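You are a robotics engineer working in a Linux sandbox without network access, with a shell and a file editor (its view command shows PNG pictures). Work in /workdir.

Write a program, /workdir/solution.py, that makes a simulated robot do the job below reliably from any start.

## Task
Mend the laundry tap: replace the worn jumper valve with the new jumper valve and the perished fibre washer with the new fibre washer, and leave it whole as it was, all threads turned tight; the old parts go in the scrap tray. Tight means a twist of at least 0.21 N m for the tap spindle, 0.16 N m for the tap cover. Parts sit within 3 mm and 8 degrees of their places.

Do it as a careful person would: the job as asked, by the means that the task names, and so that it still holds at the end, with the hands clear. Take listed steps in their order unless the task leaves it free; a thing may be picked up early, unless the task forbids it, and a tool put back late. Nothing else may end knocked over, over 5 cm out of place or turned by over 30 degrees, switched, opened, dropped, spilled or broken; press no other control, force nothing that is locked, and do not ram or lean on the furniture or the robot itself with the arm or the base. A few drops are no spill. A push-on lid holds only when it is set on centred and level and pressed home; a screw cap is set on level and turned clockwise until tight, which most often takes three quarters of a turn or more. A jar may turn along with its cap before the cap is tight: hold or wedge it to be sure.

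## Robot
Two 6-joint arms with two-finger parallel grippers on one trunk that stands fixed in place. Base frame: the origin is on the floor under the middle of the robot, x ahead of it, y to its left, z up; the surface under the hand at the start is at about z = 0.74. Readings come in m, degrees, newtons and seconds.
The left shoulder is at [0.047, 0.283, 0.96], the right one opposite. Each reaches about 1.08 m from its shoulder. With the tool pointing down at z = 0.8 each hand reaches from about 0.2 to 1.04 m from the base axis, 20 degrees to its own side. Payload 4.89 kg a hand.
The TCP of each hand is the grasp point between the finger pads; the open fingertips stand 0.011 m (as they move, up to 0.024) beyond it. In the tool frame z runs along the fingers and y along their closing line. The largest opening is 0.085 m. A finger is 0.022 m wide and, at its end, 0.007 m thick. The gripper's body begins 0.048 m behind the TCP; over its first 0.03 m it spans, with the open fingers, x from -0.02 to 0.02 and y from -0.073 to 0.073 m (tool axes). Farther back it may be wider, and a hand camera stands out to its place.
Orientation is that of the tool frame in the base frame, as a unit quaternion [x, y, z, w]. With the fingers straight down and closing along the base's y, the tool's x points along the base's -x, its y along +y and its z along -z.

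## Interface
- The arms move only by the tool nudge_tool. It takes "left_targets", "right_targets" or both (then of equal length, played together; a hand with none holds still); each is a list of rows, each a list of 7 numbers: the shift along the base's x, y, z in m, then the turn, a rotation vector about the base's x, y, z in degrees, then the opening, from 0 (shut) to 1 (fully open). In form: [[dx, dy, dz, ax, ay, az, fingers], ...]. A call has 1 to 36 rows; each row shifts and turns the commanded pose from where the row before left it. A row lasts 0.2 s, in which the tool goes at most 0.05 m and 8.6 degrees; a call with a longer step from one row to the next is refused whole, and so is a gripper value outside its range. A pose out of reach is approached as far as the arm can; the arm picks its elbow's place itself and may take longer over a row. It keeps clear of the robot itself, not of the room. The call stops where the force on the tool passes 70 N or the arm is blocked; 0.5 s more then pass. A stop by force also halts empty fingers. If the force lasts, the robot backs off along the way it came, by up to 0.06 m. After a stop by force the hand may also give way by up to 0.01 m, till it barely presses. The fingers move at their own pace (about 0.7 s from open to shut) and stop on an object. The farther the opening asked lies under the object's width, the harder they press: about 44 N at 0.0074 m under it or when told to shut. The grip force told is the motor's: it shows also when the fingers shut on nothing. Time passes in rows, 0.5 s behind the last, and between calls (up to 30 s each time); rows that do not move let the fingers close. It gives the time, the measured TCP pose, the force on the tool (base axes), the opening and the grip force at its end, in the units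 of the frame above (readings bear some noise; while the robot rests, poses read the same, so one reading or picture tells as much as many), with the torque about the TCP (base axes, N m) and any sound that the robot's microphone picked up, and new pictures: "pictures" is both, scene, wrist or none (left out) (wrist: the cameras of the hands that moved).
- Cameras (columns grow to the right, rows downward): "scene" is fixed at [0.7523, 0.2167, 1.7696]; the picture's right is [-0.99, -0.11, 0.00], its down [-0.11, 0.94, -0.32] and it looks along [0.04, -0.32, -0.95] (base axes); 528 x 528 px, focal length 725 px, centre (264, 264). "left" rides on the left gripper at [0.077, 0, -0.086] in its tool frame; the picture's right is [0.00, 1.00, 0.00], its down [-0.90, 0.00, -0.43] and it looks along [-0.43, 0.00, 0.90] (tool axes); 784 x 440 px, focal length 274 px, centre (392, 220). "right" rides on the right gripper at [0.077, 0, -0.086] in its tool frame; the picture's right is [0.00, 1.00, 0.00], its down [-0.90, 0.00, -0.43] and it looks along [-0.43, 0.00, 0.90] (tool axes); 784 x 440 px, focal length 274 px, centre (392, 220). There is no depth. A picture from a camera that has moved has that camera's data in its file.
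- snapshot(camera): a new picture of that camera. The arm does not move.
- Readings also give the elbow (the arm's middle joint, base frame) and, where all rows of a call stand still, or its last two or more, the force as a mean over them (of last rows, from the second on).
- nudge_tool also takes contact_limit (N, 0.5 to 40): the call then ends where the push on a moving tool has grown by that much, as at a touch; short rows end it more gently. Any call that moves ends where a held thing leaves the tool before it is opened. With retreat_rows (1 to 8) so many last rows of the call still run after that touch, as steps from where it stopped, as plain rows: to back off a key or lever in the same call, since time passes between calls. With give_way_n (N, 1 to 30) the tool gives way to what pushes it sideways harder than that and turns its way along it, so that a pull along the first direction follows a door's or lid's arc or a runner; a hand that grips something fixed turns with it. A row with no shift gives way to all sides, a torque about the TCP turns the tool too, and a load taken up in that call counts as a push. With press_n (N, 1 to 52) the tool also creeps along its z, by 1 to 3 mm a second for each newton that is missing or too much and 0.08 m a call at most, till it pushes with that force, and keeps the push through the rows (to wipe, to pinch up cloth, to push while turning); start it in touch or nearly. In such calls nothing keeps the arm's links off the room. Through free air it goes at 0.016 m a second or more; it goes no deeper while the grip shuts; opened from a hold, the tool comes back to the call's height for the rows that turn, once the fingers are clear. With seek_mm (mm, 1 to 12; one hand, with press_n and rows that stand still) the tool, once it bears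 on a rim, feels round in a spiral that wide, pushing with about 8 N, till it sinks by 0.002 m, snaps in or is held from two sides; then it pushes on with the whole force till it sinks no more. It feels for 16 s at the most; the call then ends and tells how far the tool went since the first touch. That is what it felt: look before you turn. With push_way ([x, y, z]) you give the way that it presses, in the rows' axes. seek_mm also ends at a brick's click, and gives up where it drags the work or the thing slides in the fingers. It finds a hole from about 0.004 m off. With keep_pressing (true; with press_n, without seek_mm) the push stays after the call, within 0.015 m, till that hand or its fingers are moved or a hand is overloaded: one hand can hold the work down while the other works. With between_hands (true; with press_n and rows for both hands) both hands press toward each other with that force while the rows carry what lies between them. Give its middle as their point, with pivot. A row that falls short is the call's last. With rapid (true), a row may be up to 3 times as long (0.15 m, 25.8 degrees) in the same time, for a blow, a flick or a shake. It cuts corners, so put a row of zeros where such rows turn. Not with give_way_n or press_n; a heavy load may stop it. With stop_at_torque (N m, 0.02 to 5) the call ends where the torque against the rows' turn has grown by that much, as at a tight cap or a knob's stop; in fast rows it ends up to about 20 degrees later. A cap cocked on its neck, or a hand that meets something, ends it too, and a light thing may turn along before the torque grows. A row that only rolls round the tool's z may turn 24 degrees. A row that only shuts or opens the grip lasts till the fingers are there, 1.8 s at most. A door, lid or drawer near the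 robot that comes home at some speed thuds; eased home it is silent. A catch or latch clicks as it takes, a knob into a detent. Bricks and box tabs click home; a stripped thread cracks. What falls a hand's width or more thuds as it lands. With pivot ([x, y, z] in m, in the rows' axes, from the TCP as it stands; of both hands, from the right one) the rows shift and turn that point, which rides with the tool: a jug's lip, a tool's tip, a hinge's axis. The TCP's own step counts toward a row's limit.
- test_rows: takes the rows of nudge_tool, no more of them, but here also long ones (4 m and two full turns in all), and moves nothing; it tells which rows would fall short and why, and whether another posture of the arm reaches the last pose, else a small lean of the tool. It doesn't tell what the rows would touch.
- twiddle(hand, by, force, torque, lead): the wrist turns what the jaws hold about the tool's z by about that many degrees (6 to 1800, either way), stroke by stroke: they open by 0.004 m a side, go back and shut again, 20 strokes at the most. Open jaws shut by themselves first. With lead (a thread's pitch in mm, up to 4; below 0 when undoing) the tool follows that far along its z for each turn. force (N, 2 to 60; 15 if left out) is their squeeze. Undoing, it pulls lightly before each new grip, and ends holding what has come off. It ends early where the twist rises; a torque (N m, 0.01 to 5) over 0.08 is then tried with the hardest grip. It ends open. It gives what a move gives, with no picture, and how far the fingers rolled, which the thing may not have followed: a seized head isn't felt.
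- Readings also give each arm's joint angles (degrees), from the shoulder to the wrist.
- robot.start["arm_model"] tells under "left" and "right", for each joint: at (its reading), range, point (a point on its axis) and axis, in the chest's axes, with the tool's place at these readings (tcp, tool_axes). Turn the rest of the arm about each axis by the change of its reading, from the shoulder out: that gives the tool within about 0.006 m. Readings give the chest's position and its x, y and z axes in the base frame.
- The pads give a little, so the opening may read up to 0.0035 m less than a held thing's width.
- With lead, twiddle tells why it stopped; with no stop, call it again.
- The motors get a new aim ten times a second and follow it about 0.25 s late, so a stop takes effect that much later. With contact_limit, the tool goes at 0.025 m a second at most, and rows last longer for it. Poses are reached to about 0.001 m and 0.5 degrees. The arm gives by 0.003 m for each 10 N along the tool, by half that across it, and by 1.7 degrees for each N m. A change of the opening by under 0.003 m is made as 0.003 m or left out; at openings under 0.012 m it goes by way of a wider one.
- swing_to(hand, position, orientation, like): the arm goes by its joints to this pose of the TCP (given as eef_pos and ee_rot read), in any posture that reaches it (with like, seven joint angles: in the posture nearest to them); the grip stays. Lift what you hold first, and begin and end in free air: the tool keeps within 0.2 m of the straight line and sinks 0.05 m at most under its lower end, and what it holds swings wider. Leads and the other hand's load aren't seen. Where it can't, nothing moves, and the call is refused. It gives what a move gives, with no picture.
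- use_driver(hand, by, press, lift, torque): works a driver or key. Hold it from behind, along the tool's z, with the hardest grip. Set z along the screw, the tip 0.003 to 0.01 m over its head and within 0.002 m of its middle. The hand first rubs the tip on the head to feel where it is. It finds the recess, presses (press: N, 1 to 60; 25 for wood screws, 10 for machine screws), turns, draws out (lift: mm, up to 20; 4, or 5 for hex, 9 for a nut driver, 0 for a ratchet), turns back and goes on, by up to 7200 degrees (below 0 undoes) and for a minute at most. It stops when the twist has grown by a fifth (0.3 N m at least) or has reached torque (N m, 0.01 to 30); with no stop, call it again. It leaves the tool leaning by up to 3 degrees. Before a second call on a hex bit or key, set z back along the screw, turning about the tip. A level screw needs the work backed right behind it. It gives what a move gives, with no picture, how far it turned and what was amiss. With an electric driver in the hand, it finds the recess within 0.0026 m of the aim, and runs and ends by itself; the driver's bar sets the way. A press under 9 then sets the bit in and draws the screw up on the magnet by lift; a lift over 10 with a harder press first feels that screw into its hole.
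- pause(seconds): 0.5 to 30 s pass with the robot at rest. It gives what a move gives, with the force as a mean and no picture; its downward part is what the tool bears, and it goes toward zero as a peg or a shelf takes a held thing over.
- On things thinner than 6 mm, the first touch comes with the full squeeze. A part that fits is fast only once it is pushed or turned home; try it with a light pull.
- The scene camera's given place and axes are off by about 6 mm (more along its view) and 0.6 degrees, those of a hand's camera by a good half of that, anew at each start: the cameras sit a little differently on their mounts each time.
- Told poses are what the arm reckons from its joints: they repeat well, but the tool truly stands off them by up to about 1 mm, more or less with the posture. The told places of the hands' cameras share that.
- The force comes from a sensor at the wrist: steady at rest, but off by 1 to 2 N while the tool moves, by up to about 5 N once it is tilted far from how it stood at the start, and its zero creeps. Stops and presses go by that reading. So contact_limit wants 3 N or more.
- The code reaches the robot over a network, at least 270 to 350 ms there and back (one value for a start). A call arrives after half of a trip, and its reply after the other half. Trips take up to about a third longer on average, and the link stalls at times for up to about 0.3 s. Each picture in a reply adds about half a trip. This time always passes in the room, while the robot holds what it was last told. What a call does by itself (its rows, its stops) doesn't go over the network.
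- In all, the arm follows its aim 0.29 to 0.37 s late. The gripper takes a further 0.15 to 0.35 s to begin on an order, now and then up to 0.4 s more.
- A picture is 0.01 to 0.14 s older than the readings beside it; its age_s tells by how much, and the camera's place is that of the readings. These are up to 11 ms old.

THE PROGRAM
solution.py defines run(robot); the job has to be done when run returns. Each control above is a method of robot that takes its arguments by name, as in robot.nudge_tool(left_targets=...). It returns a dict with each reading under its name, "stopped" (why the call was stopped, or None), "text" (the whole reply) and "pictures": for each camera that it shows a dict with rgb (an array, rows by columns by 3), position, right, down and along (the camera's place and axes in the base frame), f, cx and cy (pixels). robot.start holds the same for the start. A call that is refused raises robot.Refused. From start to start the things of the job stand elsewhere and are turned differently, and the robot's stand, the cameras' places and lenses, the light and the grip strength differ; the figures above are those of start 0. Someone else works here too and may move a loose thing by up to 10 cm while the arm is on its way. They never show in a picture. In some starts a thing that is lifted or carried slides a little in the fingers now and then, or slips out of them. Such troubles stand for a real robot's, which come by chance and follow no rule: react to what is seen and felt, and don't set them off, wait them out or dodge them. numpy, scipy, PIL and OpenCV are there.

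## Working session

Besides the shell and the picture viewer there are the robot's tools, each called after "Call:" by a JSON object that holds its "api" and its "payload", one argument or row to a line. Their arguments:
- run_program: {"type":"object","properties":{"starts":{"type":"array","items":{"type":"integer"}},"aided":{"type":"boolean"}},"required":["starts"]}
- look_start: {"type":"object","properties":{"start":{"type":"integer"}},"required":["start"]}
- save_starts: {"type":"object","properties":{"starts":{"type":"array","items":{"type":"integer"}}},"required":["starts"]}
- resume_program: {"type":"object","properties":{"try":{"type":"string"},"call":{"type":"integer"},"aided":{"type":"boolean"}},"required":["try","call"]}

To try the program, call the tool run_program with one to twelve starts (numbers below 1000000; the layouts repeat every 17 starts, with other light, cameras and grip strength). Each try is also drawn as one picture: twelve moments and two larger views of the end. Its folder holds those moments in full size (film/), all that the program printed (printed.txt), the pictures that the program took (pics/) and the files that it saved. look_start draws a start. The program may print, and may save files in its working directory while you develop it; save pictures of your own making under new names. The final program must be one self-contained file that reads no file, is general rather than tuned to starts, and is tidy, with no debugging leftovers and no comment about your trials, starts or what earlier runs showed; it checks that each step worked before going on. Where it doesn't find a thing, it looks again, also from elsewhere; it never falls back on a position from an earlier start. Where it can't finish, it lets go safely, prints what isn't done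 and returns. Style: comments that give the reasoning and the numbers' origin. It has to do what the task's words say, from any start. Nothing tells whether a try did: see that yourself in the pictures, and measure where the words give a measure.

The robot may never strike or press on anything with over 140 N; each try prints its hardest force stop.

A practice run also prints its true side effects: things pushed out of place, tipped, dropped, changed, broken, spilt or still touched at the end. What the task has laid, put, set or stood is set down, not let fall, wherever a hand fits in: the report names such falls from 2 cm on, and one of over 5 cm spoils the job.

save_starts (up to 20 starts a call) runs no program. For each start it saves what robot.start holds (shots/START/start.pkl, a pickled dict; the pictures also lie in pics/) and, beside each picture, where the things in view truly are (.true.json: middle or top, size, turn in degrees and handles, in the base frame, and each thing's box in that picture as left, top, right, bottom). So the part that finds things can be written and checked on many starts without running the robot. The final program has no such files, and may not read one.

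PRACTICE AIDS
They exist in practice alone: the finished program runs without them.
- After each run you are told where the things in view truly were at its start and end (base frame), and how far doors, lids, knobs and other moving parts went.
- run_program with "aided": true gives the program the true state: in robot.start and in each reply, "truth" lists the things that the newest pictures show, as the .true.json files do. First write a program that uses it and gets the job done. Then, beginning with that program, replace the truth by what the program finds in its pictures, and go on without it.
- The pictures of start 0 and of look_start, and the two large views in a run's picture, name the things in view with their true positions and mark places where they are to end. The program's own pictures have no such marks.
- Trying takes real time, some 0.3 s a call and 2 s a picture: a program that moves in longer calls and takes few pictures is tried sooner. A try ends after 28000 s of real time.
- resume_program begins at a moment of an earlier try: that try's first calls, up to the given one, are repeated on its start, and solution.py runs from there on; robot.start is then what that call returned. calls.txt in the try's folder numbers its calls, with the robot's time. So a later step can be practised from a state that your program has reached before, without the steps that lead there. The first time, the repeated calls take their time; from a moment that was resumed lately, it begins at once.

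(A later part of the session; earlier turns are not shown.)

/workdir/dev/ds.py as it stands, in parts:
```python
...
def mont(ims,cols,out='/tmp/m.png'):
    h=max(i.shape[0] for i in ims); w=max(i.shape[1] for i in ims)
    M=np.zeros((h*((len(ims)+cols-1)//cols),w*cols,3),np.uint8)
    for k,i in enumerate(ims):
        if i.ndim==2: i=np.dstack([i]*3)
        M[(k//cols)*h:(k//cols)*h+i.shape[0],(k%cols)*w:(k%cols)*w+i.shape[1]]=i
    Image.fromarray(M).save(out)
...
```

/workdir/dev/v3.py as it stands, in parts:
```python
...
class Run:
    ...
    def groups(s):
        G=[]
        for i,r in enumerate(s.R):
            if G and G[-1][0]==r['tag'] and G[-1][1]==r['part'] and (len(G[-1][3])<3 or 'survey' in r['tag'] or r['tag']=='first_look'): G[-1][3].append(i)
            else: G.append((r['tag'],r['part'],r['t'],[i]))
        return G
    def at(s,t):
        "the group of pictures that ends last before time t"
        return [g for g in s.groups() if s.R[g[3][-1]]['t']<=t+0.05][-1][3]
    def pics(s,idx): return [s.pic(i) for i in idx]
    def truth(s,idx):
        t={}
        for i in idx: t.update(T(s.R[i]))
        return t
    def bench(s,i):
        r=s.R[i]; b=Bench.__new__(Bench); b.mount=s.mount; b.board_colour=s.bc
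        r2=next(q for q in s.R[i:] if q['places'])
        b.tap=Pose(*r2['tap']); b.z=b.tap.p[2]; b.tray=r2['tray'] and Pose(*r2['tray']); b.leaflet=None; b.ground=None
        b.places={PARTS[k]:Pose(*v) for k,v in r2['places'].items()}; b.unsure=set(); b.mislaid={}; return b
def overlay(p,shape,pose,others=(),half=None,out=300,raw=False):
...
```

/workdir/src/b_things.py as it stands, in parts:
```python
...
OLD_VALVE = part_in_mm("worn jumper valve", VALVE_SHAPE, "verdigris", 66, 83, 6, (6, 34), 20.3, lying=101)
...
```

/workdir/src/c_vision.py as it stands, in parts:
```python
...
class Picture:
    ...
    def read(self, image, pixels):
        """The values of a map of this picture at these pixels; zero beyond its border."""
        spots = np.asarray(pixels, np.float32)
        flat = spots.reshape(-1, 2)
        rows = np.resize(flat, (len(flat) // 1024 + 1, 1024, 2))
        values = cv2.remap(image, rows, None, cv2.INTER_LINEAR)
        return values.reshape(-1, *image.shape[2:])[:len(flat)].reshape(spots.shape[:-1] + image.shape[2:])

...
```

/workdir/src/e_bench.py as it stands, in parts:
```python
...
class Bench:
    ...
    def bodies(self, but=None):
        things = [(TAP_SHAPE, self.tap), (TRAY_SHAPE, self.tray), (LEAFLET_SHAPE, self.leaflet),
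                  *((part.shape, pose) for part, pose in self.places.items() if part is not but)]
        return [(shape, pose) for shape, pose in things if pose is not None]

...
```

Call:
{"api": "run_program", "payload": {
  "starts": [265,368,384,331,362,374,350,393,404,355,434,378],
  "aided": true
}}

```text
start 265: the program ran to its end; ended at 1133 s after 603 calls; force stops 0; side effects: none; picture: runs/043_start265/film.png
truly, at the start (base frame, m): jumper valve middle [0.685, -0.264, 0.767], turned 49.0 degrees; fibre washer middle [0.555, -0.118, 0.76], turned -180.0 degrees; cross handle middle [0.82, -0.168, 0.875], turned -180.0 degrees; tap cover middle [0.82, -0.168, 0.838], turned 180.0 degrees; tap button middle [0.82, -0.168, 0.891], turned -180.0 degrees; tap scrap top [0.558, -0.248, 0.753], turned 180.0 degrees; tap leaflet middle [0.703, -0.526, 0.873], turned -178.0 degrees; scrap tray middle [0.558, -0.248, 0.76], turned 180.0 degrees
truly, at the end (base frame, m): jumper valve middle [0.82, -0.168, 0.833], turned 49.0 degrees; fibre washer middle [0.821, -0.168, 0.831], turned 168.0 degrees; cross handle middle [0.82, -0.169, 0.875], turned -180.0 degrees; tap cover middle [0.82, -0.168, 0.838], turned -127.0 degrees; tap button middle [0.82, -0.168, 0.891], turned -178.0 degrees; worn jumper valve middle [0.559, -0.217, 0.771], turned -180.0 degrees; perished fibre washer middle [0.56, -0.26, 0.754], turned 135.0 degrees; tap scrap top [0.558, -0.248, 0.753], turned -180.0 degrees; scrap tray middle [0.558, -0.248, 0.76], turned -180.0 degrees; apricot towel middle [0.364, -0.17, 0.759], its own corners [[0.454, -0.084, 0.747], [0.271, -0.088, 0.747], [0.283, -0.265, 0.792], [0.456, -0.272, 0.747]], 30% lying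 open; towel basket middle [0.365, -0.178, 0.757], turned -180.0 degrees; tap leaflet middle [0.703, -0.526, 0.873], turned -178.0 degrees; tap body middle [0.839, -0.168, 0.79], turned 180.0 degrees; tap board middle [0.82, -0.193, 0.753], turned 180.0 degrees
The tap is mended.

start 368: the program ran to its end; ended at 1361 s after 651 calls; force stops 0; side effects: none; picture: runs/043_start368/film.png
truly, at the start (base frame, m): jumper valve middle [0.566, -0.011, 0.767], turned -72.0 degrees; fibre washer middle [0.555, -0.068, 0.76], turned -180.0 degrees; cross handle middle [0.82, -0.118, 0.875], turned -180.0 degrees; tap spindle middle [0.82, -0.118, 0.858], turned -180.0 degrees; tap cover middle [0.82, -0.118, 0.838], turned 180.0 degrees; tap button middle [0.82, -0.118, 0.891], turned -180.0 degrees; tap scrap top [0.558, -0.198, 0.753], turned 180.0 degrees; tap leaflet middle [0.714, -0.429, 0.873], turned 172.0 degrees
truly, at the end (base frame, m): jumper valve middle [0.82, -0.118, 0.833], turned -72.0 degrees; fibre washer middle [0.82, -0.118, 0.831], turned 176.0 degrees; cross handle middle [0.82, -0.118, 0.875], turned -180.0 degrees; tap spindle middle [0.82, -0.118, 0.858], turned -126.0 degrees; tap cover middle [0.82, -0.118, 0.838], turned -116.0 degrees; tap button middle [0.82, -0.118, 0.891], turned -180.0 degrees; worn jumper valve middle [0.559, -0.167, 0.771], turned -180.0 degrees; perished fibre washer middle [0.559, -0.21, 0.754], turned 149.0 degrees; tap scrap top [0.558, -0.198, 0.753], turned 180.0 degrees; scrap tray middle [0.558, -0.198, 0.76], turned 180.0 degrees; tap leaflet middle [0.714, -0.429, 0.873], turned 172.0 degrees; apricot towel middle [0.364, -0.12, 0.759], its own corners [[0.454,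 -0.034, 0.747], [0.271, -0.038, 0.747], [0.283, -0.215, 0.792], [0.456, -0.222, 0.747]], 30% lying open; towel basket middle [0.365, -0.128, 0.757], turned -180.0 degrees; tap body middle [0.839, -0.118, 0.79], turned 180.0 degrees; tap board middle [0.82, -0.143, 0.753], turned 180.0 degrees
Setback: stopped in row 7 (right hand): the held thing left the tool; the commanded pose is now the measured one
Setback: the cross handle is no longer where it was
Setback: stopped in row 5 (right hand): the held thing left the tool; the commanded pose is now the measured one
The tap is mended.

start 384: the program ran to its end; ended at 1155 s after 556 calls; force stops 0; side effects: none; picture: runs/043_start384/film.png
truly, at the start (base frame, m): jumper valve middle [0.685, -0.264, 0.767], turned 49.0 degrees; fibre washer middle [0.555, -0.118, 0.76], turned -180.0 degrees; cross handle middle [0.82, -0.168, 0.875], turned -180.0 degrees; tap spindle middle [0.82, -0.168, 0.858], turned -180.0 degrees; tap cover middle [0.82, -0.168, 0.838], turned 180.0 degrees; tap button middle [0.82, -0.168, 0.891], turned -180.0 degrees; tap scrap top [0.558, -0.248, 0.753], turned 180.0 degrees; tap leaflet middle [0.703, -0.526, 0.873], turned -178.0 degrees
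truly, at the end (base frame, m): jumper valve middle [0.821, -0.168, 0.833], turned 50.0 degrees; fibre washer middle [0.82, -0.168, 0.831], turned -178.0 degrees; cross handle middle [0.82, -0.169, 0.875], turned -180.0 degrees; tap cover middle [0.82, -0.168, 0.838], turned -121.0 degrees; tap button middle [0.82, -0.168, 0.891], turned 180.0 degrees; worn jumper valve middle [0.559, -0.218, 0.771], turned 180.0 degrees; perished fibre washer middle [0.559, -0.261, 0.754], turned 135.0 degrees; tap scrap top [0.558, -0.248, 0.753], turned 180.0 degrees; scrap tray middle [0.558, -0.248, 0.76], turned 180.0 degrees; apricot towel middle [0.364, -0.17, 0.759], its own corners [[0.454, -0.084, 0.747], [0.271, -0.088, 0.747], [0.283, -0.265, 0.792], [0.456, -0.272, 0.747]], 30% lying open; towel basket middle [0.365, -0.178, 0.757], turned -180.0 degrees; tap body middle [0.839, -0.168, 0.79], turned 180.0 degrees; tap board middle [0.82, -0.193, 0.753], turned 180.0 degrees; tap leaflet middle [0.703, -0.526, 0.873], turned -178.0 degrees
The tap is mended.

start 331: the program ran to its end; ended at 1117 s after 463 calls; force stops 0; side effects: none; picture: runs/043_start331/film.png
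truly, at the start (base frame, m): jumper valve middle [0.774, -0.243, 0.767], turned -109.0 degrees; fibre washer middle [0.555, -0.068, 0.76], turned -180.0 degrees; cross handle middle [0.82, -0.118, 0.875], turned -180.0 degrees; tap cover middle [0.82, -0.118, 0.838], turned 180.0 degrees; tap button middle [0.82, -0.118, 0.891], turned -180.0 degrees; tap scrap top [0.613, -0.231, 0.753], turned 91.0 degrees; tap leaflet middle [0.755, -0.495, 0.873], turned -166.0 degrees
truly, at the end (base frame, m): jumper valve middle [0.774, -0.243, 0.767], turned -109.0 degrees; fibre washer middle [0.555, -0.068, 0.76], turned -180.0 degrees; cross handle middle [0.685, -0.124, 0.759], turned -180.0 degrees; tap spindle middle [0.636, -0.053, 0.783], turned 39.0 degrees; tap cover middle [0.839, -0.229, 0.772], turned 89.0 degrees; tap button middle [0.719, -0.217, 0.755], turned 180.0 degrees; worn jumper valve middle [0.828, -0.117, 0.834], turned -173.0 degrees; perished fibre washer middle [0.82, -0.118, 0.831], turned -180.0 degrees; tap scrap top [0.613, -0.231, 0.753], turned 91.0 degrees; scrap tray middle [0.613, -0.231, 0.76], turned 91.0 degrees; tap leaflet middle [0.755, -0.495, 0.873], turned -166.0 degrees; tap body middle [0.839, -0.118, 0.79], turned -180.0 degrees; tap board middle [0.82, -0.143, 0.753], turned -180.0 degrees; apricot towel middle [0.364, -0.12, 0.759], its own corners [[0.454, -0.034, 0.747], [0.271, -0.038, 0.747], [0.283, -0.215, 0.792], [0.456, -0.222, 0.747]], 30% lying open; towel basket middle [0.365, -0.128, 0.757], turned -180.0 degrees
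e and set it down
Setback: no way was found to take the worn jumper valve and set it down
Setback: no way was found to take the worn jumper valve and set it down
Setback: no way was found to take the worn jumper valve and set it down
Setback: no way was found to take the worn jumper valve and set it down
Setback: no way was found to take the worn jumper valve and set it down
Setback: no way was found to take the worn jumper valve and set it down
Stopped, as the worn jumper valve couldn't be brought to its place. Not done: put the worn jumper valve in the tray; put the perished fibre washer in

start 362: the program ran to its end; ended at 1139 s after 587 calls; force stops 0; side effects: none; picture: runs/043_start362/film.png
truly, at the start (base frame, m): jumper valve middle [0.666, -0.131, 0.767], turned -4.0 degrees; fibre washer middle [0.555, -0.068, 0.76], turned -180.0 degrees; cross handle middle [0.82, -0.118, 0.875], turned -180.0 degrees; tap cover middle [0.82, -0.118, 0.838], turned 180.0 degrees; tap button middle [0.82, -0.118, 0.891], turned -180.0 degrees; tap scrap top [0.645, -0.246, 0.753], turned 117.0 degrees; scrap tray middle [0.645, -0.246, 0.76], turned 117.0 degrees; tap leaflet middle [0.825, -0.443, 0.873], turned 176.0 degrees
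truly, at the end (base frame, m): jumper valve middle [0.819, -0.118, 0.833], turned -4.0 degrees; fibre washer middle [0.82, -0.117, 0.831], turned 149.0 degrees; cross handle middle [0.82, -0.118, 0.875], turned -180.0 degrees; tap cover middle [0.82, -0.118, 0.838], turned -122.0 degrees; tap button middle [0.82, -0.118, 0.891], turned -166.0 degrees; worn jumper valve middle [0.673, -0.233, 0.771], turned 180.0 degrees; perished fibre washer middle [0.634, -0.251, 0.754], turned 164.0 degrees; tap scrap top [0.645, -0.246, 0.753], turned 117.0 degrees; scrap tray middle [0.645, -0.246, 0.76], turned 117.0 degrees; tap leaflet middle [0.825, -0.443, 0.873], turned 176.0 degrees; tap body middle [0.839, -0.118, 0.79], turned 180.0 degrees; tap board middle [0.82, -0.143, 0.753], turned 180.0 degrees; apricot towel middle [0.364, -0.12, 0.759], its own corners [[0.454, -0.034, 0.747], [0.271, -0.038, 0.747], [0.283, -0.215, 0.792], [0.456, -0.222, 0.747]], 30% lying open; towel basket middle [0.365, -0.128, 0.757], turned -180.0 degrees
The tap is mended.

start 374: the program ran to its end; ended at 1060 s after 562 calls; force stops 0; side effects: none; picture: runs/043_start374/film.png
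truly, at the start (base frame, m): jumper valve middle [0.699, -0.196, 0.767], turned -31.0 degrees; fibre washer middle [0.555, -0.018, 0.76], turned -180.0 degrees; cross handle middle [0.82, -0.068, 0.875], turned -180.0 degrees; tap cover middle [0.82, -0.068, 0.838], turned 180.0 degrees; tap button middle [0.82, -0.068, 0.891], turned -180.0 degrees; tap scrap top [0.593, -0.2, 0.753], turned 76.0 degrees; scrap tray middle [0.593, -0.2, 0.76], turned 76.0 degrees; apricot towel middle [0.364, -0.07, 0.759], its own corners [[0.454, 0.016, 0.747], [0.271, 0.012, 0.747], [0.283, -0.165, 0.792], [0.456, -0.172, 0.747]], 30% lying open; towel basket middle [0.365, -0.078, 0.757], turned -180.0 degrees
truly, at the end (base frame, m): jumper valve middle [0.82, -0.069, 0.833], turned -31.0 degrees; fibre washer middle [0.82, -0.069, 0.831], turned 179.0 degrees; cross handle middle [0.82, -0.068, 0.875], turned -180.0 degrees; tap cover middle [0.82, -0.068, 0.838], turned -120.0 degrees; tap button middle [0.82, -0.068, 0.891], turned 179.0 degrees; worn jumper valve middle [0.566, -0.193, 0.771], turned -180.0 degrees; perished fibre washer middle [0.605, -0.203, 0.754], turned -150.0 degrees; tap scrap top [0.593, -0.2, 0.753], turned 76.0 degrees; scrap tray middle [0.593, -0.2, 0.76], turned 76.0 degrees; tap body middle [0.839, -0.068, 0.79], turned 180.0 degrees; tap board middle [0.82, -0.093, 0.753], turned 180.0 degrees; apricot towel middle [0.364, -0.07, 0.759], its own corners [[0.454, 0.016, 0.747], [0.271, 0.012, 0.747], [0.283, -0.165, 0.792], [0.456, -0.172, 0.747]], 30% lying open; towel basket middle [0.365, -0.078, 0.757], turned -180.0 degrees; tap leaflet middle [0.903, -0.37, 0.873], turned 174.0 degrees
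The tap is mended.

start 350: the program ran to its end; ended at 1217 s after 594 calls; force stops 0; side effects: none; picture: runs/043_start350/film.png
truly, at the start (base frame, m): jumper valve middle [0.685, -0.264, 0.767], turned 49.0 degrees; fibre washer middle [0.555, -0.118, 0.76], turned -180.0 degrees; cross handle middle [0.82, -0.168, 0.875], turned -180.0 degrees; tap cover middle [0.82, -0.168, 0.838], turned 180.0 degrees; tap button middle [0.82, -0.168, 0.891], turned -180.0 degrees; tap scrap top [0.558, -0.248, 0.753], turned 180.0 degrees; tap leaflet middle [0.703, -0.526, 0.873], turned -178.0 degrees; scrap tray middle [0.558, -0.248, 0.76], turned 180.0 degrees; apricot towel middle [0.364, -0.17, 0.759], its own corners [[0.454, -0.084, 0.747], [0.271, -0.088, 0.747], [0.283, -0.265, 0.792], [0.456, -0.272, 0.747]], 30% lying open; towel basket middle [0.365, -0.178, 0.757], turned -180.0 degrees
truly, at the end (base frame, m): jumper valve middle [0.82, -0.169, 0.833], turned 50.0 degrees; fibre washer middle [0.82, -0.168, 0.831], turned 179.0 degrees; cross handle middle [0.82, -0.169, 0.875], turned -178.0 degrees; tap cover middle [0.82, -0.168, 0.838], turned -113.0 degrees; tap button middle [0.82, -0.168, 0.891], turned -163.0 degrees; worn jumper valve middle [0.558, -0.218, 0.771], turned -170.0 degrees; perished fibre washer middle [0.559, -0.259, 0.754], turned 139.0 degrees; tap scrap top [0.558, -0.248, 0.753], turned 180.0 degrees; scrap tray middle [0.558, -0.248, 0.76], turned 180.0 degrees; apricot towel middle [0.364, -0.17, 0.759], its own corners [[0.454, -0.084, 0.747], [0.271, -0.088, 0.747], [0.283, -0.265, 0.792], [0.456, -0.272, 0.747]], 30% lying open; towel basket middle [0.365, -0.178, 0.757], turned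 -180.0 degrees; tap leaflet middle [0.703, -0.526, 0.873], turned -178.0 degrees; tap body middle [0.839, -0.167, 0.79], turned -177.0 degrees; tap board middle [0.82, -0.193, 0.753], turned 180.0 degrees
Setback: stopped in row 21 (right hand): the held thing left the tool; the commanded pose is now the measured one
The tap is mended.

start 393: the program ran to its end; ended at 1113 s after 586 calls; force stops 0; side effects: none; picture: runs/043_start393/film.png
truly, at the start (base frame, m): jumper valve middle [0.76, -0.265, 0.767], turned -115.0 degrees; fibre washer middle [0.555, -0.118, 0.76], turned -180.0 degrees; cross handle middle [0.82, -0.168, 0.875], turned -180.0 degrees; tap cover middle [0.82, -0.168, 0.838], turned 180.0 degrees; tap button middle [0.82, -0.168, 0.891], turned -180.0 degrees; tap scrap top [0.559, -0.225, 0.753], turned 163.0 degrees; tap leaflet middle [0.748, -0.527, 0.873], turned 163.0 degrees; scrap tray middle [0.559, -0.225, 0.76], turned 163.0 degrees
truly, at the end (base frame, m): jumper valve middle [0.821, -0.168, 0.833], turned -115.0 degrees; fibre washer middle [0.82, -0.168, 0.831], turned 150.0 degrees; cross handle middle [0.82, -0.168, 0.875], turned -179.0 degrees; tap cover middle [0.82, -0.168, 0.838], turned -121.0 degrees; tap button middle [0.82, -0.168, 0.891], turned 180.0 degrees; worn jumper valve middle [0.568, -0.196, 0.771], turned -180.0 degrees; perished fibre washer middle [0.555, -0.236, 0.754], turned -150.0 degrees; tap scrap top [0.559, -0.225, 0.753], turned 163.0 degrees; scrap tray middle [0.559, -0.225, 0.76], turned 163.0 degrees; apricot towel middle [0.364, -0.17, 0.759], its own corners [[0.454, -0.084, 0.747], [0.271, -0.088, 0.747], [0.283, -0.265, 0.792], [0.456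, -0.272, 0.747]], 30% lying open; towel basket middle [0.365, -0.178, 0.757], turned -180.0 degrees; tap body middle [0.839, -0.168, 0.79], turned 180.0 degrees; tap board middle [0.82, -0.193, 0.753], turned 180.0 degrees; tap leaflet middle [0.748, -0.527, 0.873], turned 163.0 degrees
The tap is mended.

start 404: the program ran to its end; ended at 1090 s after 576 calls; force stops 0; side effects: none; picture: runs/043_start404/film.png
truly, at the start (base frame, m): jumper valve middle [0.664, -0.269, 0.767], turned 139.0 degrees; fibre washer middle [0.555, -0.068, 0.76], turned -180.0 degrees; cross handle middle [0.82, -0.118, 0.875], turned -180.0 degrees; tap spindle middle [0.82, -0.118, 0.858], turned -180.0 degrees; tap cover middle [0.82, -0.118, 0.838], turned 180.0 degrees; tap button middle [0.82, -0.118, 0.891], turned -180.0 degrees; tap scrap top [0.658, -0.107, 0.753], turned -89.0 degrees; tap leaflet middle [0.696, -0.467, 0.873], turned -178.0 degrees; scrap tray middle [0.658, -0.107, 0.76], turned -89.0 degrees; apricot towel middle [0.364, -0.12, 0.759], its own corners [[0.454, -0.034, 0.747], [0.271, -0.038, 0.747], [0.283, -0.215, 0.792], [0.456, -0.222, 0.747]], 30% lying open
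truly, at the end (base frame, m): jumper valve middle [0.82, -0.118, 0.833], turned 139.0 degrees; fibre washer middle [0.82, -0.117, 0.831], turned -179.0 degrees; cross handle middle [0.821, -0.118, 0.875], turned -180.0 degrees; tap cover middle [0.82, -0.118, 0.838], turned -122.0 degrees; tap button middle [0.82, -0.118, 0.891], turned -178.0 degrees; worn jumper valve middle [0.688, -0.107, 0.771], turned -180.0 degrees; perished fibre washer middle [0.646, -0.107, 0.754], turned 136.0 degrees; tap scrap top [0.658, -0.107, 0.753], turned -89.0 degrees; scrap tray middle [0.658, -0.107, 0.76], turned -89.0 degrees; tap body middle [0.839, -0.118, 0.79], turned 180.0 degrees; tap board middle [0.82, -0.143, 0.753], turned 180.0 degrees; apricot towel middle [0.364, -0.12, 0.759], its own corners [[0.454, -0.034, 0.747], [0.271, -0.038, 0.747], [0.283, -0.215, 0.792], [0.456, -0.222, 0.747]], 30% lying open; towel basket middle [0.365, -0.128, 0.757], turned -180.0 degrees; tap leaflet middle [0.696, -0.467, 0.873], turned -178.0 degrees
The tap is mended.

start 355: the program ran to its end; ended at 1155 s after 588 calls; force stops 0; side effects: none; picture: runs/043_start355/film.png
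truly, at the start (base frame, m): jumper valve middle [0.481, -0.162, 0.757], turned 99.0 degrees; fibre washer middle [0.555, -0.118, 0.76], turned -180.0 degrees; cross handle middle [0.82, -0.168, 0.875], turned -180.0 degrees; tap cover middle [0.82, -0.168, 0.838], turned 180.0 degrees; tap button middle [0.82, -0.168, 0.891], turned -180.0 degrees; tap scrap top [0.592, -0.3, 0.753], turned 89.0 degrees; tap leaflet middle [0.785, -0.515, 0.873], turned -180.0 degrees; scrap tray middle [0.592, -0.3, 0.76], turned 89.0 degrees
truly, at the end (base frame, m): jumper valve middle [0.821, -0.168, 0.833], turned 55.0 degrees; fibre washer middle [0.82, -0.168, 0.831], turned -179.0 degrees; cross handle middle [0.821, -0.168, 0.875], turned 180.0 degrees; tap spindle middle [0.82, -0.168, 0.858], turned -123.0 degrees; tap cover middle [0.82, -0.168, 0.838], turned -121.0 degrees; tap button middle [0.82, -0.168, 0.891], turned -180.0 degrees; worn jumper valve middle [0.623, -0.301, 0.771], turned -180.0 degrees; perished fibre washer middle [0.581, -0.299, 0.754], turned 136.0 degrees; tap scrap top [0.592, -0.3, 0.753], turned 89.0 degrees; scrap tray middle [0.592, -0.3, 0.76], turned 89.0 degrees; tap leaflet middle [0.785, -0.515, 0.873], turned -180.0 degrees; tap body middle [0.839, -0.168, 0.79], turned -180.0 degrees; tap board middle [0.82, -0.193, 0.753], turned 180.0 degrees; apricot towel middle [0.364, -0.17, 0.759], its own corners [[0.454, -0.084, 0.747], [0.27, -0.088, 0.747], [0.283, -0.265, 0.792], [0.456, -0.272, 0.747]], 30% lying open; towel basket middle [0.365, -0.178, 0.757], turned -180.0 degrees
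The tap is mended.

start 434: the program ran to its end; ended at 1200 s after 584 calls; force stops 0; side effects: none; picture: runs/043_start434/film.png
truly, at the start (base frame, m): jumper valve middle [0.688, -0.369, 0.746], turned -163.0 degrees; fibre washer middle [0.555, -0.118, 0.76], turned 180.0 degrees; cross handle middle [0.82, -0.168, 0.875], turned -180.0 degrees; tap cover middle [0.82, -0.168, 0.838], turned 180.0 degrees; tap button middle [0.82, -0.168, 0.891], turned -180.0 degrees; tap scrap top [0.558, -0.248, 0.753], turned 180.0 degrees; apricot towel middle [0.364, -0.17, 0.759], its own corners [[0.454, -0.084, 0.747], [0.271, -0.088, 0.747], [0.283, -0.265, 0.792], [0.456, -0.272, 0.747]], 30% lying open; scrap tray middle [0.558, -0.248, 0.76], turned 180.0 degrees; towel basket middle [0.365, -0.178, 0.757], turned -180.0 degrees
truly, at the end (base frame, m): jumper valve middle [0.82, -0.168, 0.833], turned -58.0 degrees; fibre washer middle [0.821, -0.168, 0.831], turned -179.0 degrees; cross handle middle [0.821, -0.168, 0.875], turned -180.0 degrees; tap cover middle [0.821, -0.168, 0.838], turned -122.0 degrees; tap button middle [0.821, -0.168, 0.891], turned -179.0 degrees; worn jumper valve middle [0.558, -0.217, 0.771], turned -180.0 degrees; perished fibre washer middle [0.558, -0.259, 0.754], turned 135.0 degrees; tap scrap top [0.558, -0.248, 0.753], turned 180.0 degrees; scrap tray middle [0.558, -0.248, 0.76], turned 180.0 degrees; apricot towel middle [0.364, -0.17, 0.759], its own corners [[0.454, -0.084, 0.747], [0.271, -0.088, 0.747], [0.283, -0.265, 0.792], [0.456, -0.272, 0.747]], 30% lying open; towel basket middle [0.365, -0.178, 0.757], turned -180.0 degrees; tap body middle [0.839, -0.168, 0.79], turned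 180.0 degrees; tap board middle [0.82, -0.193, 0.753], turned 180.0 degrees; tap leaflet middle [0.85, -0.515, 0.873], turned -169.0 degrees
The tap is mended.

start 378: the program ran to its end; ended at 1115 s after 547 calls; force stops 0; side effects: none; picture: runs/043_start378/film.png
truly, at the start (base frame, m): jumper valve middle [0.842, -0.261, 0.767], turned 52.0 degrees; fibre washer middle [0.555, -0.118, 0.76], turned -180.0 degrees; cross handle middle [0.82, -0.168, 0.875], turned -180.0 degrees; tap spindle middle [0.82, -0.168, 0.858], turned -180.0 degrees; tap cover middle [0.82, -0.168, 0.838], turned 180.0 degrees; tap button middle [0.82, -0.168, 0.891], turned -180.0 degrees; tap scrap top [0.699, -0.306, 0.753], turned 92.0 degrees; tap leaflet middle [0.694, -0.549, 0.873], turned 162.0 degrees; scrap tray middle [0.699, -0.306, 0.76], turned 92.0 degrees
truly, at the end (base frame, m): fibre washer middle [0.82, -0.168, 0.831], turned 179.0 degrees; cross handle middle [0.82, -0.168, 0.875], turned -179.0 degrees; tap spindle middle [0.82, -0.168, 0.858], turned -126.0 degrees; tap cover middle [0.82, -0.168, 0.838], turned -122.0 degrees; tap button middle [0.82, -0.168, 0.891], turned -179.0 degrees; worn jumper valve middle [0.73, -0.304, 0.771], turned -180.0 degrees; perished fibre washer middle [0.687, -0.306, 0.754], turned 136.0 degrees; tap scrap top [0.699, -0.306, 0.753], turned 92.0 degrees; scrap tray middle [0.699, -0.306, 0.76], turned 92.0 degrees; tap leaflet middle [0.694, -0.549, 0.873], turned 162.0 degrees; tap body middle [0.839, -0.168, 0.79], turned 180.0 degrees; tap board middle [0.82, -0.193, 0.753], turned 180.0 degrees; apricot towel middle [0.364, -0.17, 0.759], its own corners [[0.454, -0.084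, 0.747], [0.271, -0.088, 0.747], [0.283, -0.265, 0.792], [0.456, -0.272, 0.747]], 30% lying open
The tap is mended.
```

```bash
cd /workdir; grep -n "Setback\|MAKE\|=====" runs/043_start331/log.txt | head -14; awk '/===== put_aside tap spindle/{c++} c>=1' runs/043_start331/log.txt | head -48 | cut -c1-170
```

```text
13:  54.6 ===== put_aside jumper valve
17:  74.5 ===== put_aside tap button
31: 121.2 ===== put_aside cross handle
43: 161.7 ===== put_aside tap cover
65: 262.4 ===== put_aside tap spindle
84:Setback: stopped in row 9 (right hand): the held thing left the tool; the commanded pose is now the measured one
112: 488.8 ===== scrap worn jumper valve
118: 514.5 MAKE ROOM worn jumper valve
119:Setback: no way was found to take the worn jumper valve and set it down
126: 559.1 MAKE ROOM worn jumper valve
127:Setback: no way was found to take the worn jumper valve and set it down
134: 603.7 MAKE ROOM worn jumper valve
135:Setback: no way was found to take the worn jumper valve and set it down
142: 649.0 MAKE ROOM worn jumper valve
 262.4 ===== put_aside tap spindle
 270.8    follow [-0.1 0.1] 0.2 0.53
 270.8    seen? True tap spindle [1563.20 0.61 6176.93 0.85] at [-0.1 0.0 75.7] tilt 0 yaw 0 ERR [0.0 -0.2 1.0] true tilt 0
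 270.8 found tap spindle at [-0.1 0.0 75.0] tilt 0 yaw 0 ERR [0.1 -0.2 0.3] true tilt 0 cpu 0.6
 270.8 plan grip [-0.1 0.0 110.5] yaw -150 lean [-0 0] pitch 0 open 45 place [-206.0 -21.0 35.5] yaw 0 lean [0 0] tilt 0
 276.0    still True brass tol 4 near 265 best 265
 284.0    feel False [0.4 0.0 110.1] yaw -150 F [0.3 0.8 0.8] Tz 0.00 w 44.7
 289.5    closed [0.3 0.2 111.2] yaw -150 F [-1.6 4.2 1.2] Tz 0.06 w 28.3
 291.0    stroke False [0.2 0.3 111.3] yaw -126 F [-1.9 4.2 -0.3] Tz -0.02 w 28.3
 294.3    stroke False [0.6 -0.2 112.3] yaw 150 F [0.2 2.3 -5.6] Tz 0.03 w 28.3
 305.1    closed [-0.5 -0.4 112.3] yaw -150 F [1.4 -0.4 0.3] Tz 0.01 w 28.3
 308.6    stroke False [-0.5 0.4 113.7] yaw 150 F [-0.6 2.7 -4.5] Tz -0.02 w 28.3
 319.5    closed [0.2 0.1 113.9] yaw -150 F [-0.6 2.0 0.2] Tz 0.01 w 28.3
 322.9    stroke False [0.2 -0.1 114.9] yaw 150 F [-0.3 1.0 -4.8] Tz 0.00 w 28.3
 331.9    closed [-0.1 -0.2 115.2] yaw -151 F [0.3 0.0 0.6] Tz -0.01 w 28.3
 335.3    stroke False [-0.2 0.2 116.4] yaw 150 F [-1.2 0.8 -5.9] Tz -0.03 w 28.3
 346.1    closed [0.1 -0.1 117.2] yaw -150 F [0.1 0.9 0.2] Tz 0.01 w 28.3
 349.5    stroke False [-0.1 0.0 119.9] yaw 150 F [-0.2 0.7 -1.7] Tz 0.00 w 28.3
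 353.1    feel False [-0.4 -0.3 154.9] yaw 150 F [0.0 0.8 -1.6] Tz -0.01 w 28.3
Setback: stopped in row 9 (right hand): the held thing left the tool; the commanded pose is now the measured one
 355.8 recover [-42.8 -4.6 203.5] yaw 32 F [0.3 1.0 0.0] Tz 0.00 w 0.0
 359.8    feel False [-42.8 -4.6 232.8] yaw 32 F [-0.3 0.8 -0.5] Tz -0.01 w 12.0
 372.8    follow [-0.0 0.1] 0.2 0.52
 372.8    seen? False tap spindle [1550.67 0.08 6155.80 0.08] at [0.5 -1.4 75.7] tilt 2 yaw 6 ERR [49.8 33.6 73.9] true tilt 90
 372.8    seen? False tap spindle [1482.03 0.11 5834.82 0.34] at [-31.0 -6.5 83.1] tilt 72 yaw 13 ERR [49.7 37.7 57.8] true tilt 90
 401.1 stock tray ('[0.613 -0.231 0.749]', -89) leaflet ('[0.726 -0.406 0.740]', 14) cpu 2.3
 401.1    seen? True tap button [383.14 0.62 641.14 0.97] at [-101.5 -99.6 0.1] tilt 6 yaw -1 ERR [-0.7 -0.3 0.4] true tilt 0
 401.1    seen? True cross handle [1344.38 0.44 2717.82 0.92] at [-135.7 -6.6 -1.5] tilt 2 yaw 0 ERR [-0.2 -0.9 -1.2] true tilt 0
 401.1    seen? True tap cover [2685.56 0.60 6235.43 0.82] at [18.6 -111.8 -0.2] tilt 1 yaw -3 ERR [-0.1 -1.1 0.1] true tilt 0
 401.1    seen? True fibre washer [807.98 0.74 1485.61 0.77] at [-265.4 49.7 9.2] tilt 2 yaw 58 ERR [-0.2 -0.4 0.0] true tilt 0
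 401.1    seen? True jumper valve [463.20 0.67 638.68 0.89] at [-46.2 -125.7 -0.6] tilt 1 yaw -1 ERR [-0.2 -0.7 -0.5] true tilt 0
 401.1    seen? False tap spindle [745.19 0.26 1172.75 0.12] at [168.2 -25.2 -7.6] tilt 36 yaw -159 ERR [198.3 8.2 -15.8] true tilt 90
 401.1    seen? False tap spindle [922.29 0.21 1049.80 0.09] at [236.5 -121.2 -7.9] tilt 37 yaw 150 ERR [269.3 -76.8 -16.3] true tilt 90
 401.1    seen? False tap spindle [938.16 0.20 1629.13 0.52] at [-382.6 84.7 13.2] tilt 107 yaw -71 ERR [-364.2 125.3 -32.5] true tilt 90
 401.1    seen? True tap spindle [1085.43 0.51 2614.70 0.73] at [-23.4 -14.3 36.4] tilt 90 yaw -93 ERR [-0.7 -0.6 0.9] true tilt 90
 434.3    seen? True tap spindle [1063.82 0.51 3447.91 0.74] at [-23.1 -14.1 34.5] tilt 89 yaw -114 ERR [-0.5 -0.3 -0.9] true tilt 90
 434.3    seen? True tap spindle [1063.96 0.51 3448.73 0.74] at [-23.2 -14.0 34.5] tilt 89 yaw -54 ERR [-0.5 -0.3 -0.8] true tilt 90
 434.3 found tap spindle at [-23.2 -14.0 34.5] tilt 89 yaw -54 ERR [-0.5 -0.3 -0.8] true tilt 90 cpu 37.6
 434.3 plan grip [-44.3 -29.5 46.1] yaw 36 lean [17 -24] pitch 60 open 49 place [-182.1 55.1 26.3] yaw -75 lean [58 16] tilt 0
 457.4    still True brass tol 4 near 311 best 311
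 461.2    feel False [-44.6 -29.5 47.1] yaw 36 F [-0.3 0.7 0.1] Tz -0.03 w 50.0
 465.6    closed [-44.4 -29.8 47.2] yaw 36 F [-0.1 0.9 1.6] Tz -0.01 w 32.8
 467.9    feel False [-44.8 -29.8 71.2] yaw 36 F [-0.2 1.0 -2.1] Tz -0.05 w 32.8
 475.2    feel True [-181.3 55.6 27.0] yaw -75 F [2.1 0.8 -1.5] Tz 0.25 w 32.8
 488.8    seen? True tap spindle [1378.66 0.61 5618.31 0.86] at [-184.1 65.5 0.4] tilt 0 yaw 159 ERR [0.1 0.3 0.7] true tilt 0
 488.8    seen? True tap spindle [1378.52 0.62 5617.30 0.86] at [-184.1 65.5 0.4] tilt 0 yaw 39 ERR [0.1 0.3 0.7] true tilt 0
 488.8 found tap spindle at [-184.0 65.5 0.0] tilt 0 yaw 39 ERR [0.1 0.3 0.3] true tilt 0 cpu 5.1
 488.8 ===== scrap worn jumper valve
```

```bash
cd /workdir && grep -n "Setback\|MAKE\|=====\|TAP MOVED" runs/043_start350/log.txt | cut -c1-150; grep -n "follow" runs/043_start350/log.txt | cut -c1-60 | tr '\n' ';'
```

```text
13:  63.2 ===== put_aside jumper valve
17:  83.2 ===== put_aside tap button
31: 134.6 ===== put_aside cross handle
43: 184.7 ===== put_aside tap cover
61:Setback: stopped in row 21 (right hand): the held thing left the tool; the commanded pose is now the measured one
78: 352.2 ===== put_aside tap spindle
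100: 478.7 ===== scrap worn jumper valve
114: 542.2 ===== scrap perished fibre washer
128: 608.6 ===== fit jumper valve
141: 652.0 ===== fit fibre washer
158: 722.0 ===== fit tap spindle
190: 880.1 ===== fit tap cover
212:1016.4 TAP MOVED [0.2 -0.7 -0.0] 2.0
215:1016.4 ===== fit cross handle
229:1064.9 ===== fit tap button
253:1165.2 ===== scrap worn jumper valve
257:1185.4 ===== scrap perished fibre washer
18:  94.0    follow [0.1 -0.8] -0.1 0.45;32: 145.0    follow [0.2 -0.6] 0.0 0.43;44: 194.6    follow [0.1 -0.4] 0.1 0.39;64: 299.7    follow [0.1 -0.3] 0.1 0.38;79: 363.6    follow [-0.0 -0.2] 1.9 0.40;101: 489.0    follow [-0.1 -0.1] 1.7 0.39;115: 552.7    follow [-0.0 -0.1] 1.7 0.38;137: 652.0    follow [0.1 -0.2] 1.7 0.39;154: 722.0    follow [-0.0 -0.2] 1.7 0.38;161: 744.2    follow [0.0 -0.2] 1.7 0.38;165: 756.1    follow [-0.0 -0.1] 1.7 0.37;187: 880.1    follow [0.2 -0.2] 1.9 0.40;211:1016.4    follow [0.2 -0.7] 2.0 0.37;225:1064.9    follow [-0.2 0.0] 0.6 0.44;250:1165.2    follow [0.1 -0.0] 0.6 0.44;
```

```bash
cd /workdir && sed -n 112,119p runs/043_start331/log.txt | cut -c1-170; sed -n 58,78p runs/043_start350/log.txt | cut -c1-170; cat > /tmp/a5.py <<'E'
exec(open('/workdir/dev/v3.py').read())
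ims=[]
r=Run('043_start331'); idx=r.at(514.5); 
idx=[g for g in r.groups() if g[1]=='worn jumper valve' and g[0]=='look_closely'][0][3]; b=r.bench(idx[-1]+3)
for p in r.pics(idx): ims.append(overlay(p,OLD_VALVE.shape,b.places[OLD_VALVE],b.bodies(OLD_VALVE),half=50,out=400))
mont(ims,3,'/tmp/o.png'); print(r.truth(idx)['worn jumper valve'])
E
timeout 100 python -u /tmp/a5.py
```

```text
 488.8 ===== scrap worn jumper valve
 502.9    follow [0.0 0.1] 0.0 0.52
 502.9    seen? False worn jumper valve [444.14 0.15 1786.33 0.71] at [0.2 1.1 68.2] tilt 0 yaw 1 ERR [-7.6 -0.0 1.3] true tilt 37
 502.9    seen? True worn jumper valve [541.09 0.41 1924.14 0.84] at [-2.4 0.6 71.7] tilt 37 yaw -11 ERR [0.4 0.5 1.3] true tilt 37
 502.9 found worn jumper valve at [-2.4 0.6 71.7] tilt 37 yaw -11 ERR [0.4 0.5 1.3] true tilt 37 cpu 2.5
 514.5 tray [-206.7 -112.7 -0.0] -89 [0.4 0.1 -10.7]
 514.5 MAKE ROOM worn jumper valve
Setback: no way was found to take the worn jumper valve and set it down
 261.1    stroke False [0.1 -0.0 107.0] yaw 150 F [-0.6 0.3 -5.8] Tz -0.05 w 52.1
 271.2    closed [0.2 0.2 107.4] yaw -150 F [-0.2 -0.6 2.0] Tz 0.00 w 52.1
 274.9    stroke False [0.1 0.2 110.1] yaw 150 F [-0.3 0.1 -1.0] Tz 0.00 w 52.1
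Setback: stopped in row 21 (right hand): the held thing left the tool; the commanded pose is now the measured one
 281.3 recover [0.2 0.4 195.7] yaw 150 F [0.5 -0.8 -0.1] Tz -0.01 w 22.5
 285.9    feel False [-0.1 0.4 225.4] yaw 150 F [0.2 -0.3 -0.6] Tz 0.00 w 34.9
 299.7    follow [0.1 -0.3] 0.1 0.38
 299.7    seen? False tap cover [3212.68 0.30 18955.46 0.77] at [0.2 0.6 67.6] tilt 1 yaw -2 ERR [0.0 0.2 -4.4] true tilt 0
 299.7    seen? True tap cover [3359.69 0.51 21029.66 0.77] at [0.4 -0.1 72.0] tilt 0 yaw -2 ERR [0.2 -0.1 -0.0] true tilt 0
 299.7 found tap cover at [0.1 0.1 72.0] tilt 0 yaw 0 ERR [0.1 -0.0 0.0] true tilt 0 cpu 3.7
 299.7 plan grip [0.1 0.1 107.0] yaw -150 lean [0 0] pitch 0 open 68 place [-23.0 -111.0 35.0] yaw 0 lean [0 0] tilt 0
 306.5    still True chrome tol 4 near 598 best 598
 314.0    feel False [0.2 0.8 106.4] yaw -150 F [0.1 -0.8 -0.5] Tz 0.01 w 68.0
 320.6    closed [-0.0 0.1 106.5] yaw -150 F [0.3 -0.5 -0.2] Tz 0.00 w 52.1
 322.2    stroke False [-0.1 -0.0 106.6] yaw -128 F [-0.6 -0.1 0.0] Tz -0.90 w 50.8
 326.5    stroke False [0.5 -0.3 109.3] yaw 150 F [-0.6 -0.2 -0.4] Tz -0.77 w 51.7
 332.9    feel False [0.7 -0.3 188.6] yaw 151 F [-0.6 0.3 -1.2] Tz -0.01 w 51.7
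 339.0    feel True [-23.7 -111.2 37.4] yaw 0 F [0.4 -0.4 0.6] Tz 0.01 w 51.7
 352.2    seen? True tap cover [2953.58 0.53 12554.25 0.74] at [-22.6 -111.0 0.4] tilt 0 yaw 149 ERR [0.5 -0.2 0.4] true tilt 0
 352.2 found tap cover at [-22.4 -111.2 0.0] tilt 0 yaw -0 ERR [0.6 -0.3 0.0] true tilt 0 cpu 0.3
 352.2 ===== put_aside tap spindle
{'name': 'worn jumper valve', 'centre': [0.828, -0.117, 0.834], 'size': [0.018, 0.018, 0.036], 'yaw': -173.0, 'tilt': 37, 'foot_top_z': [0.815, 0.854]}
```

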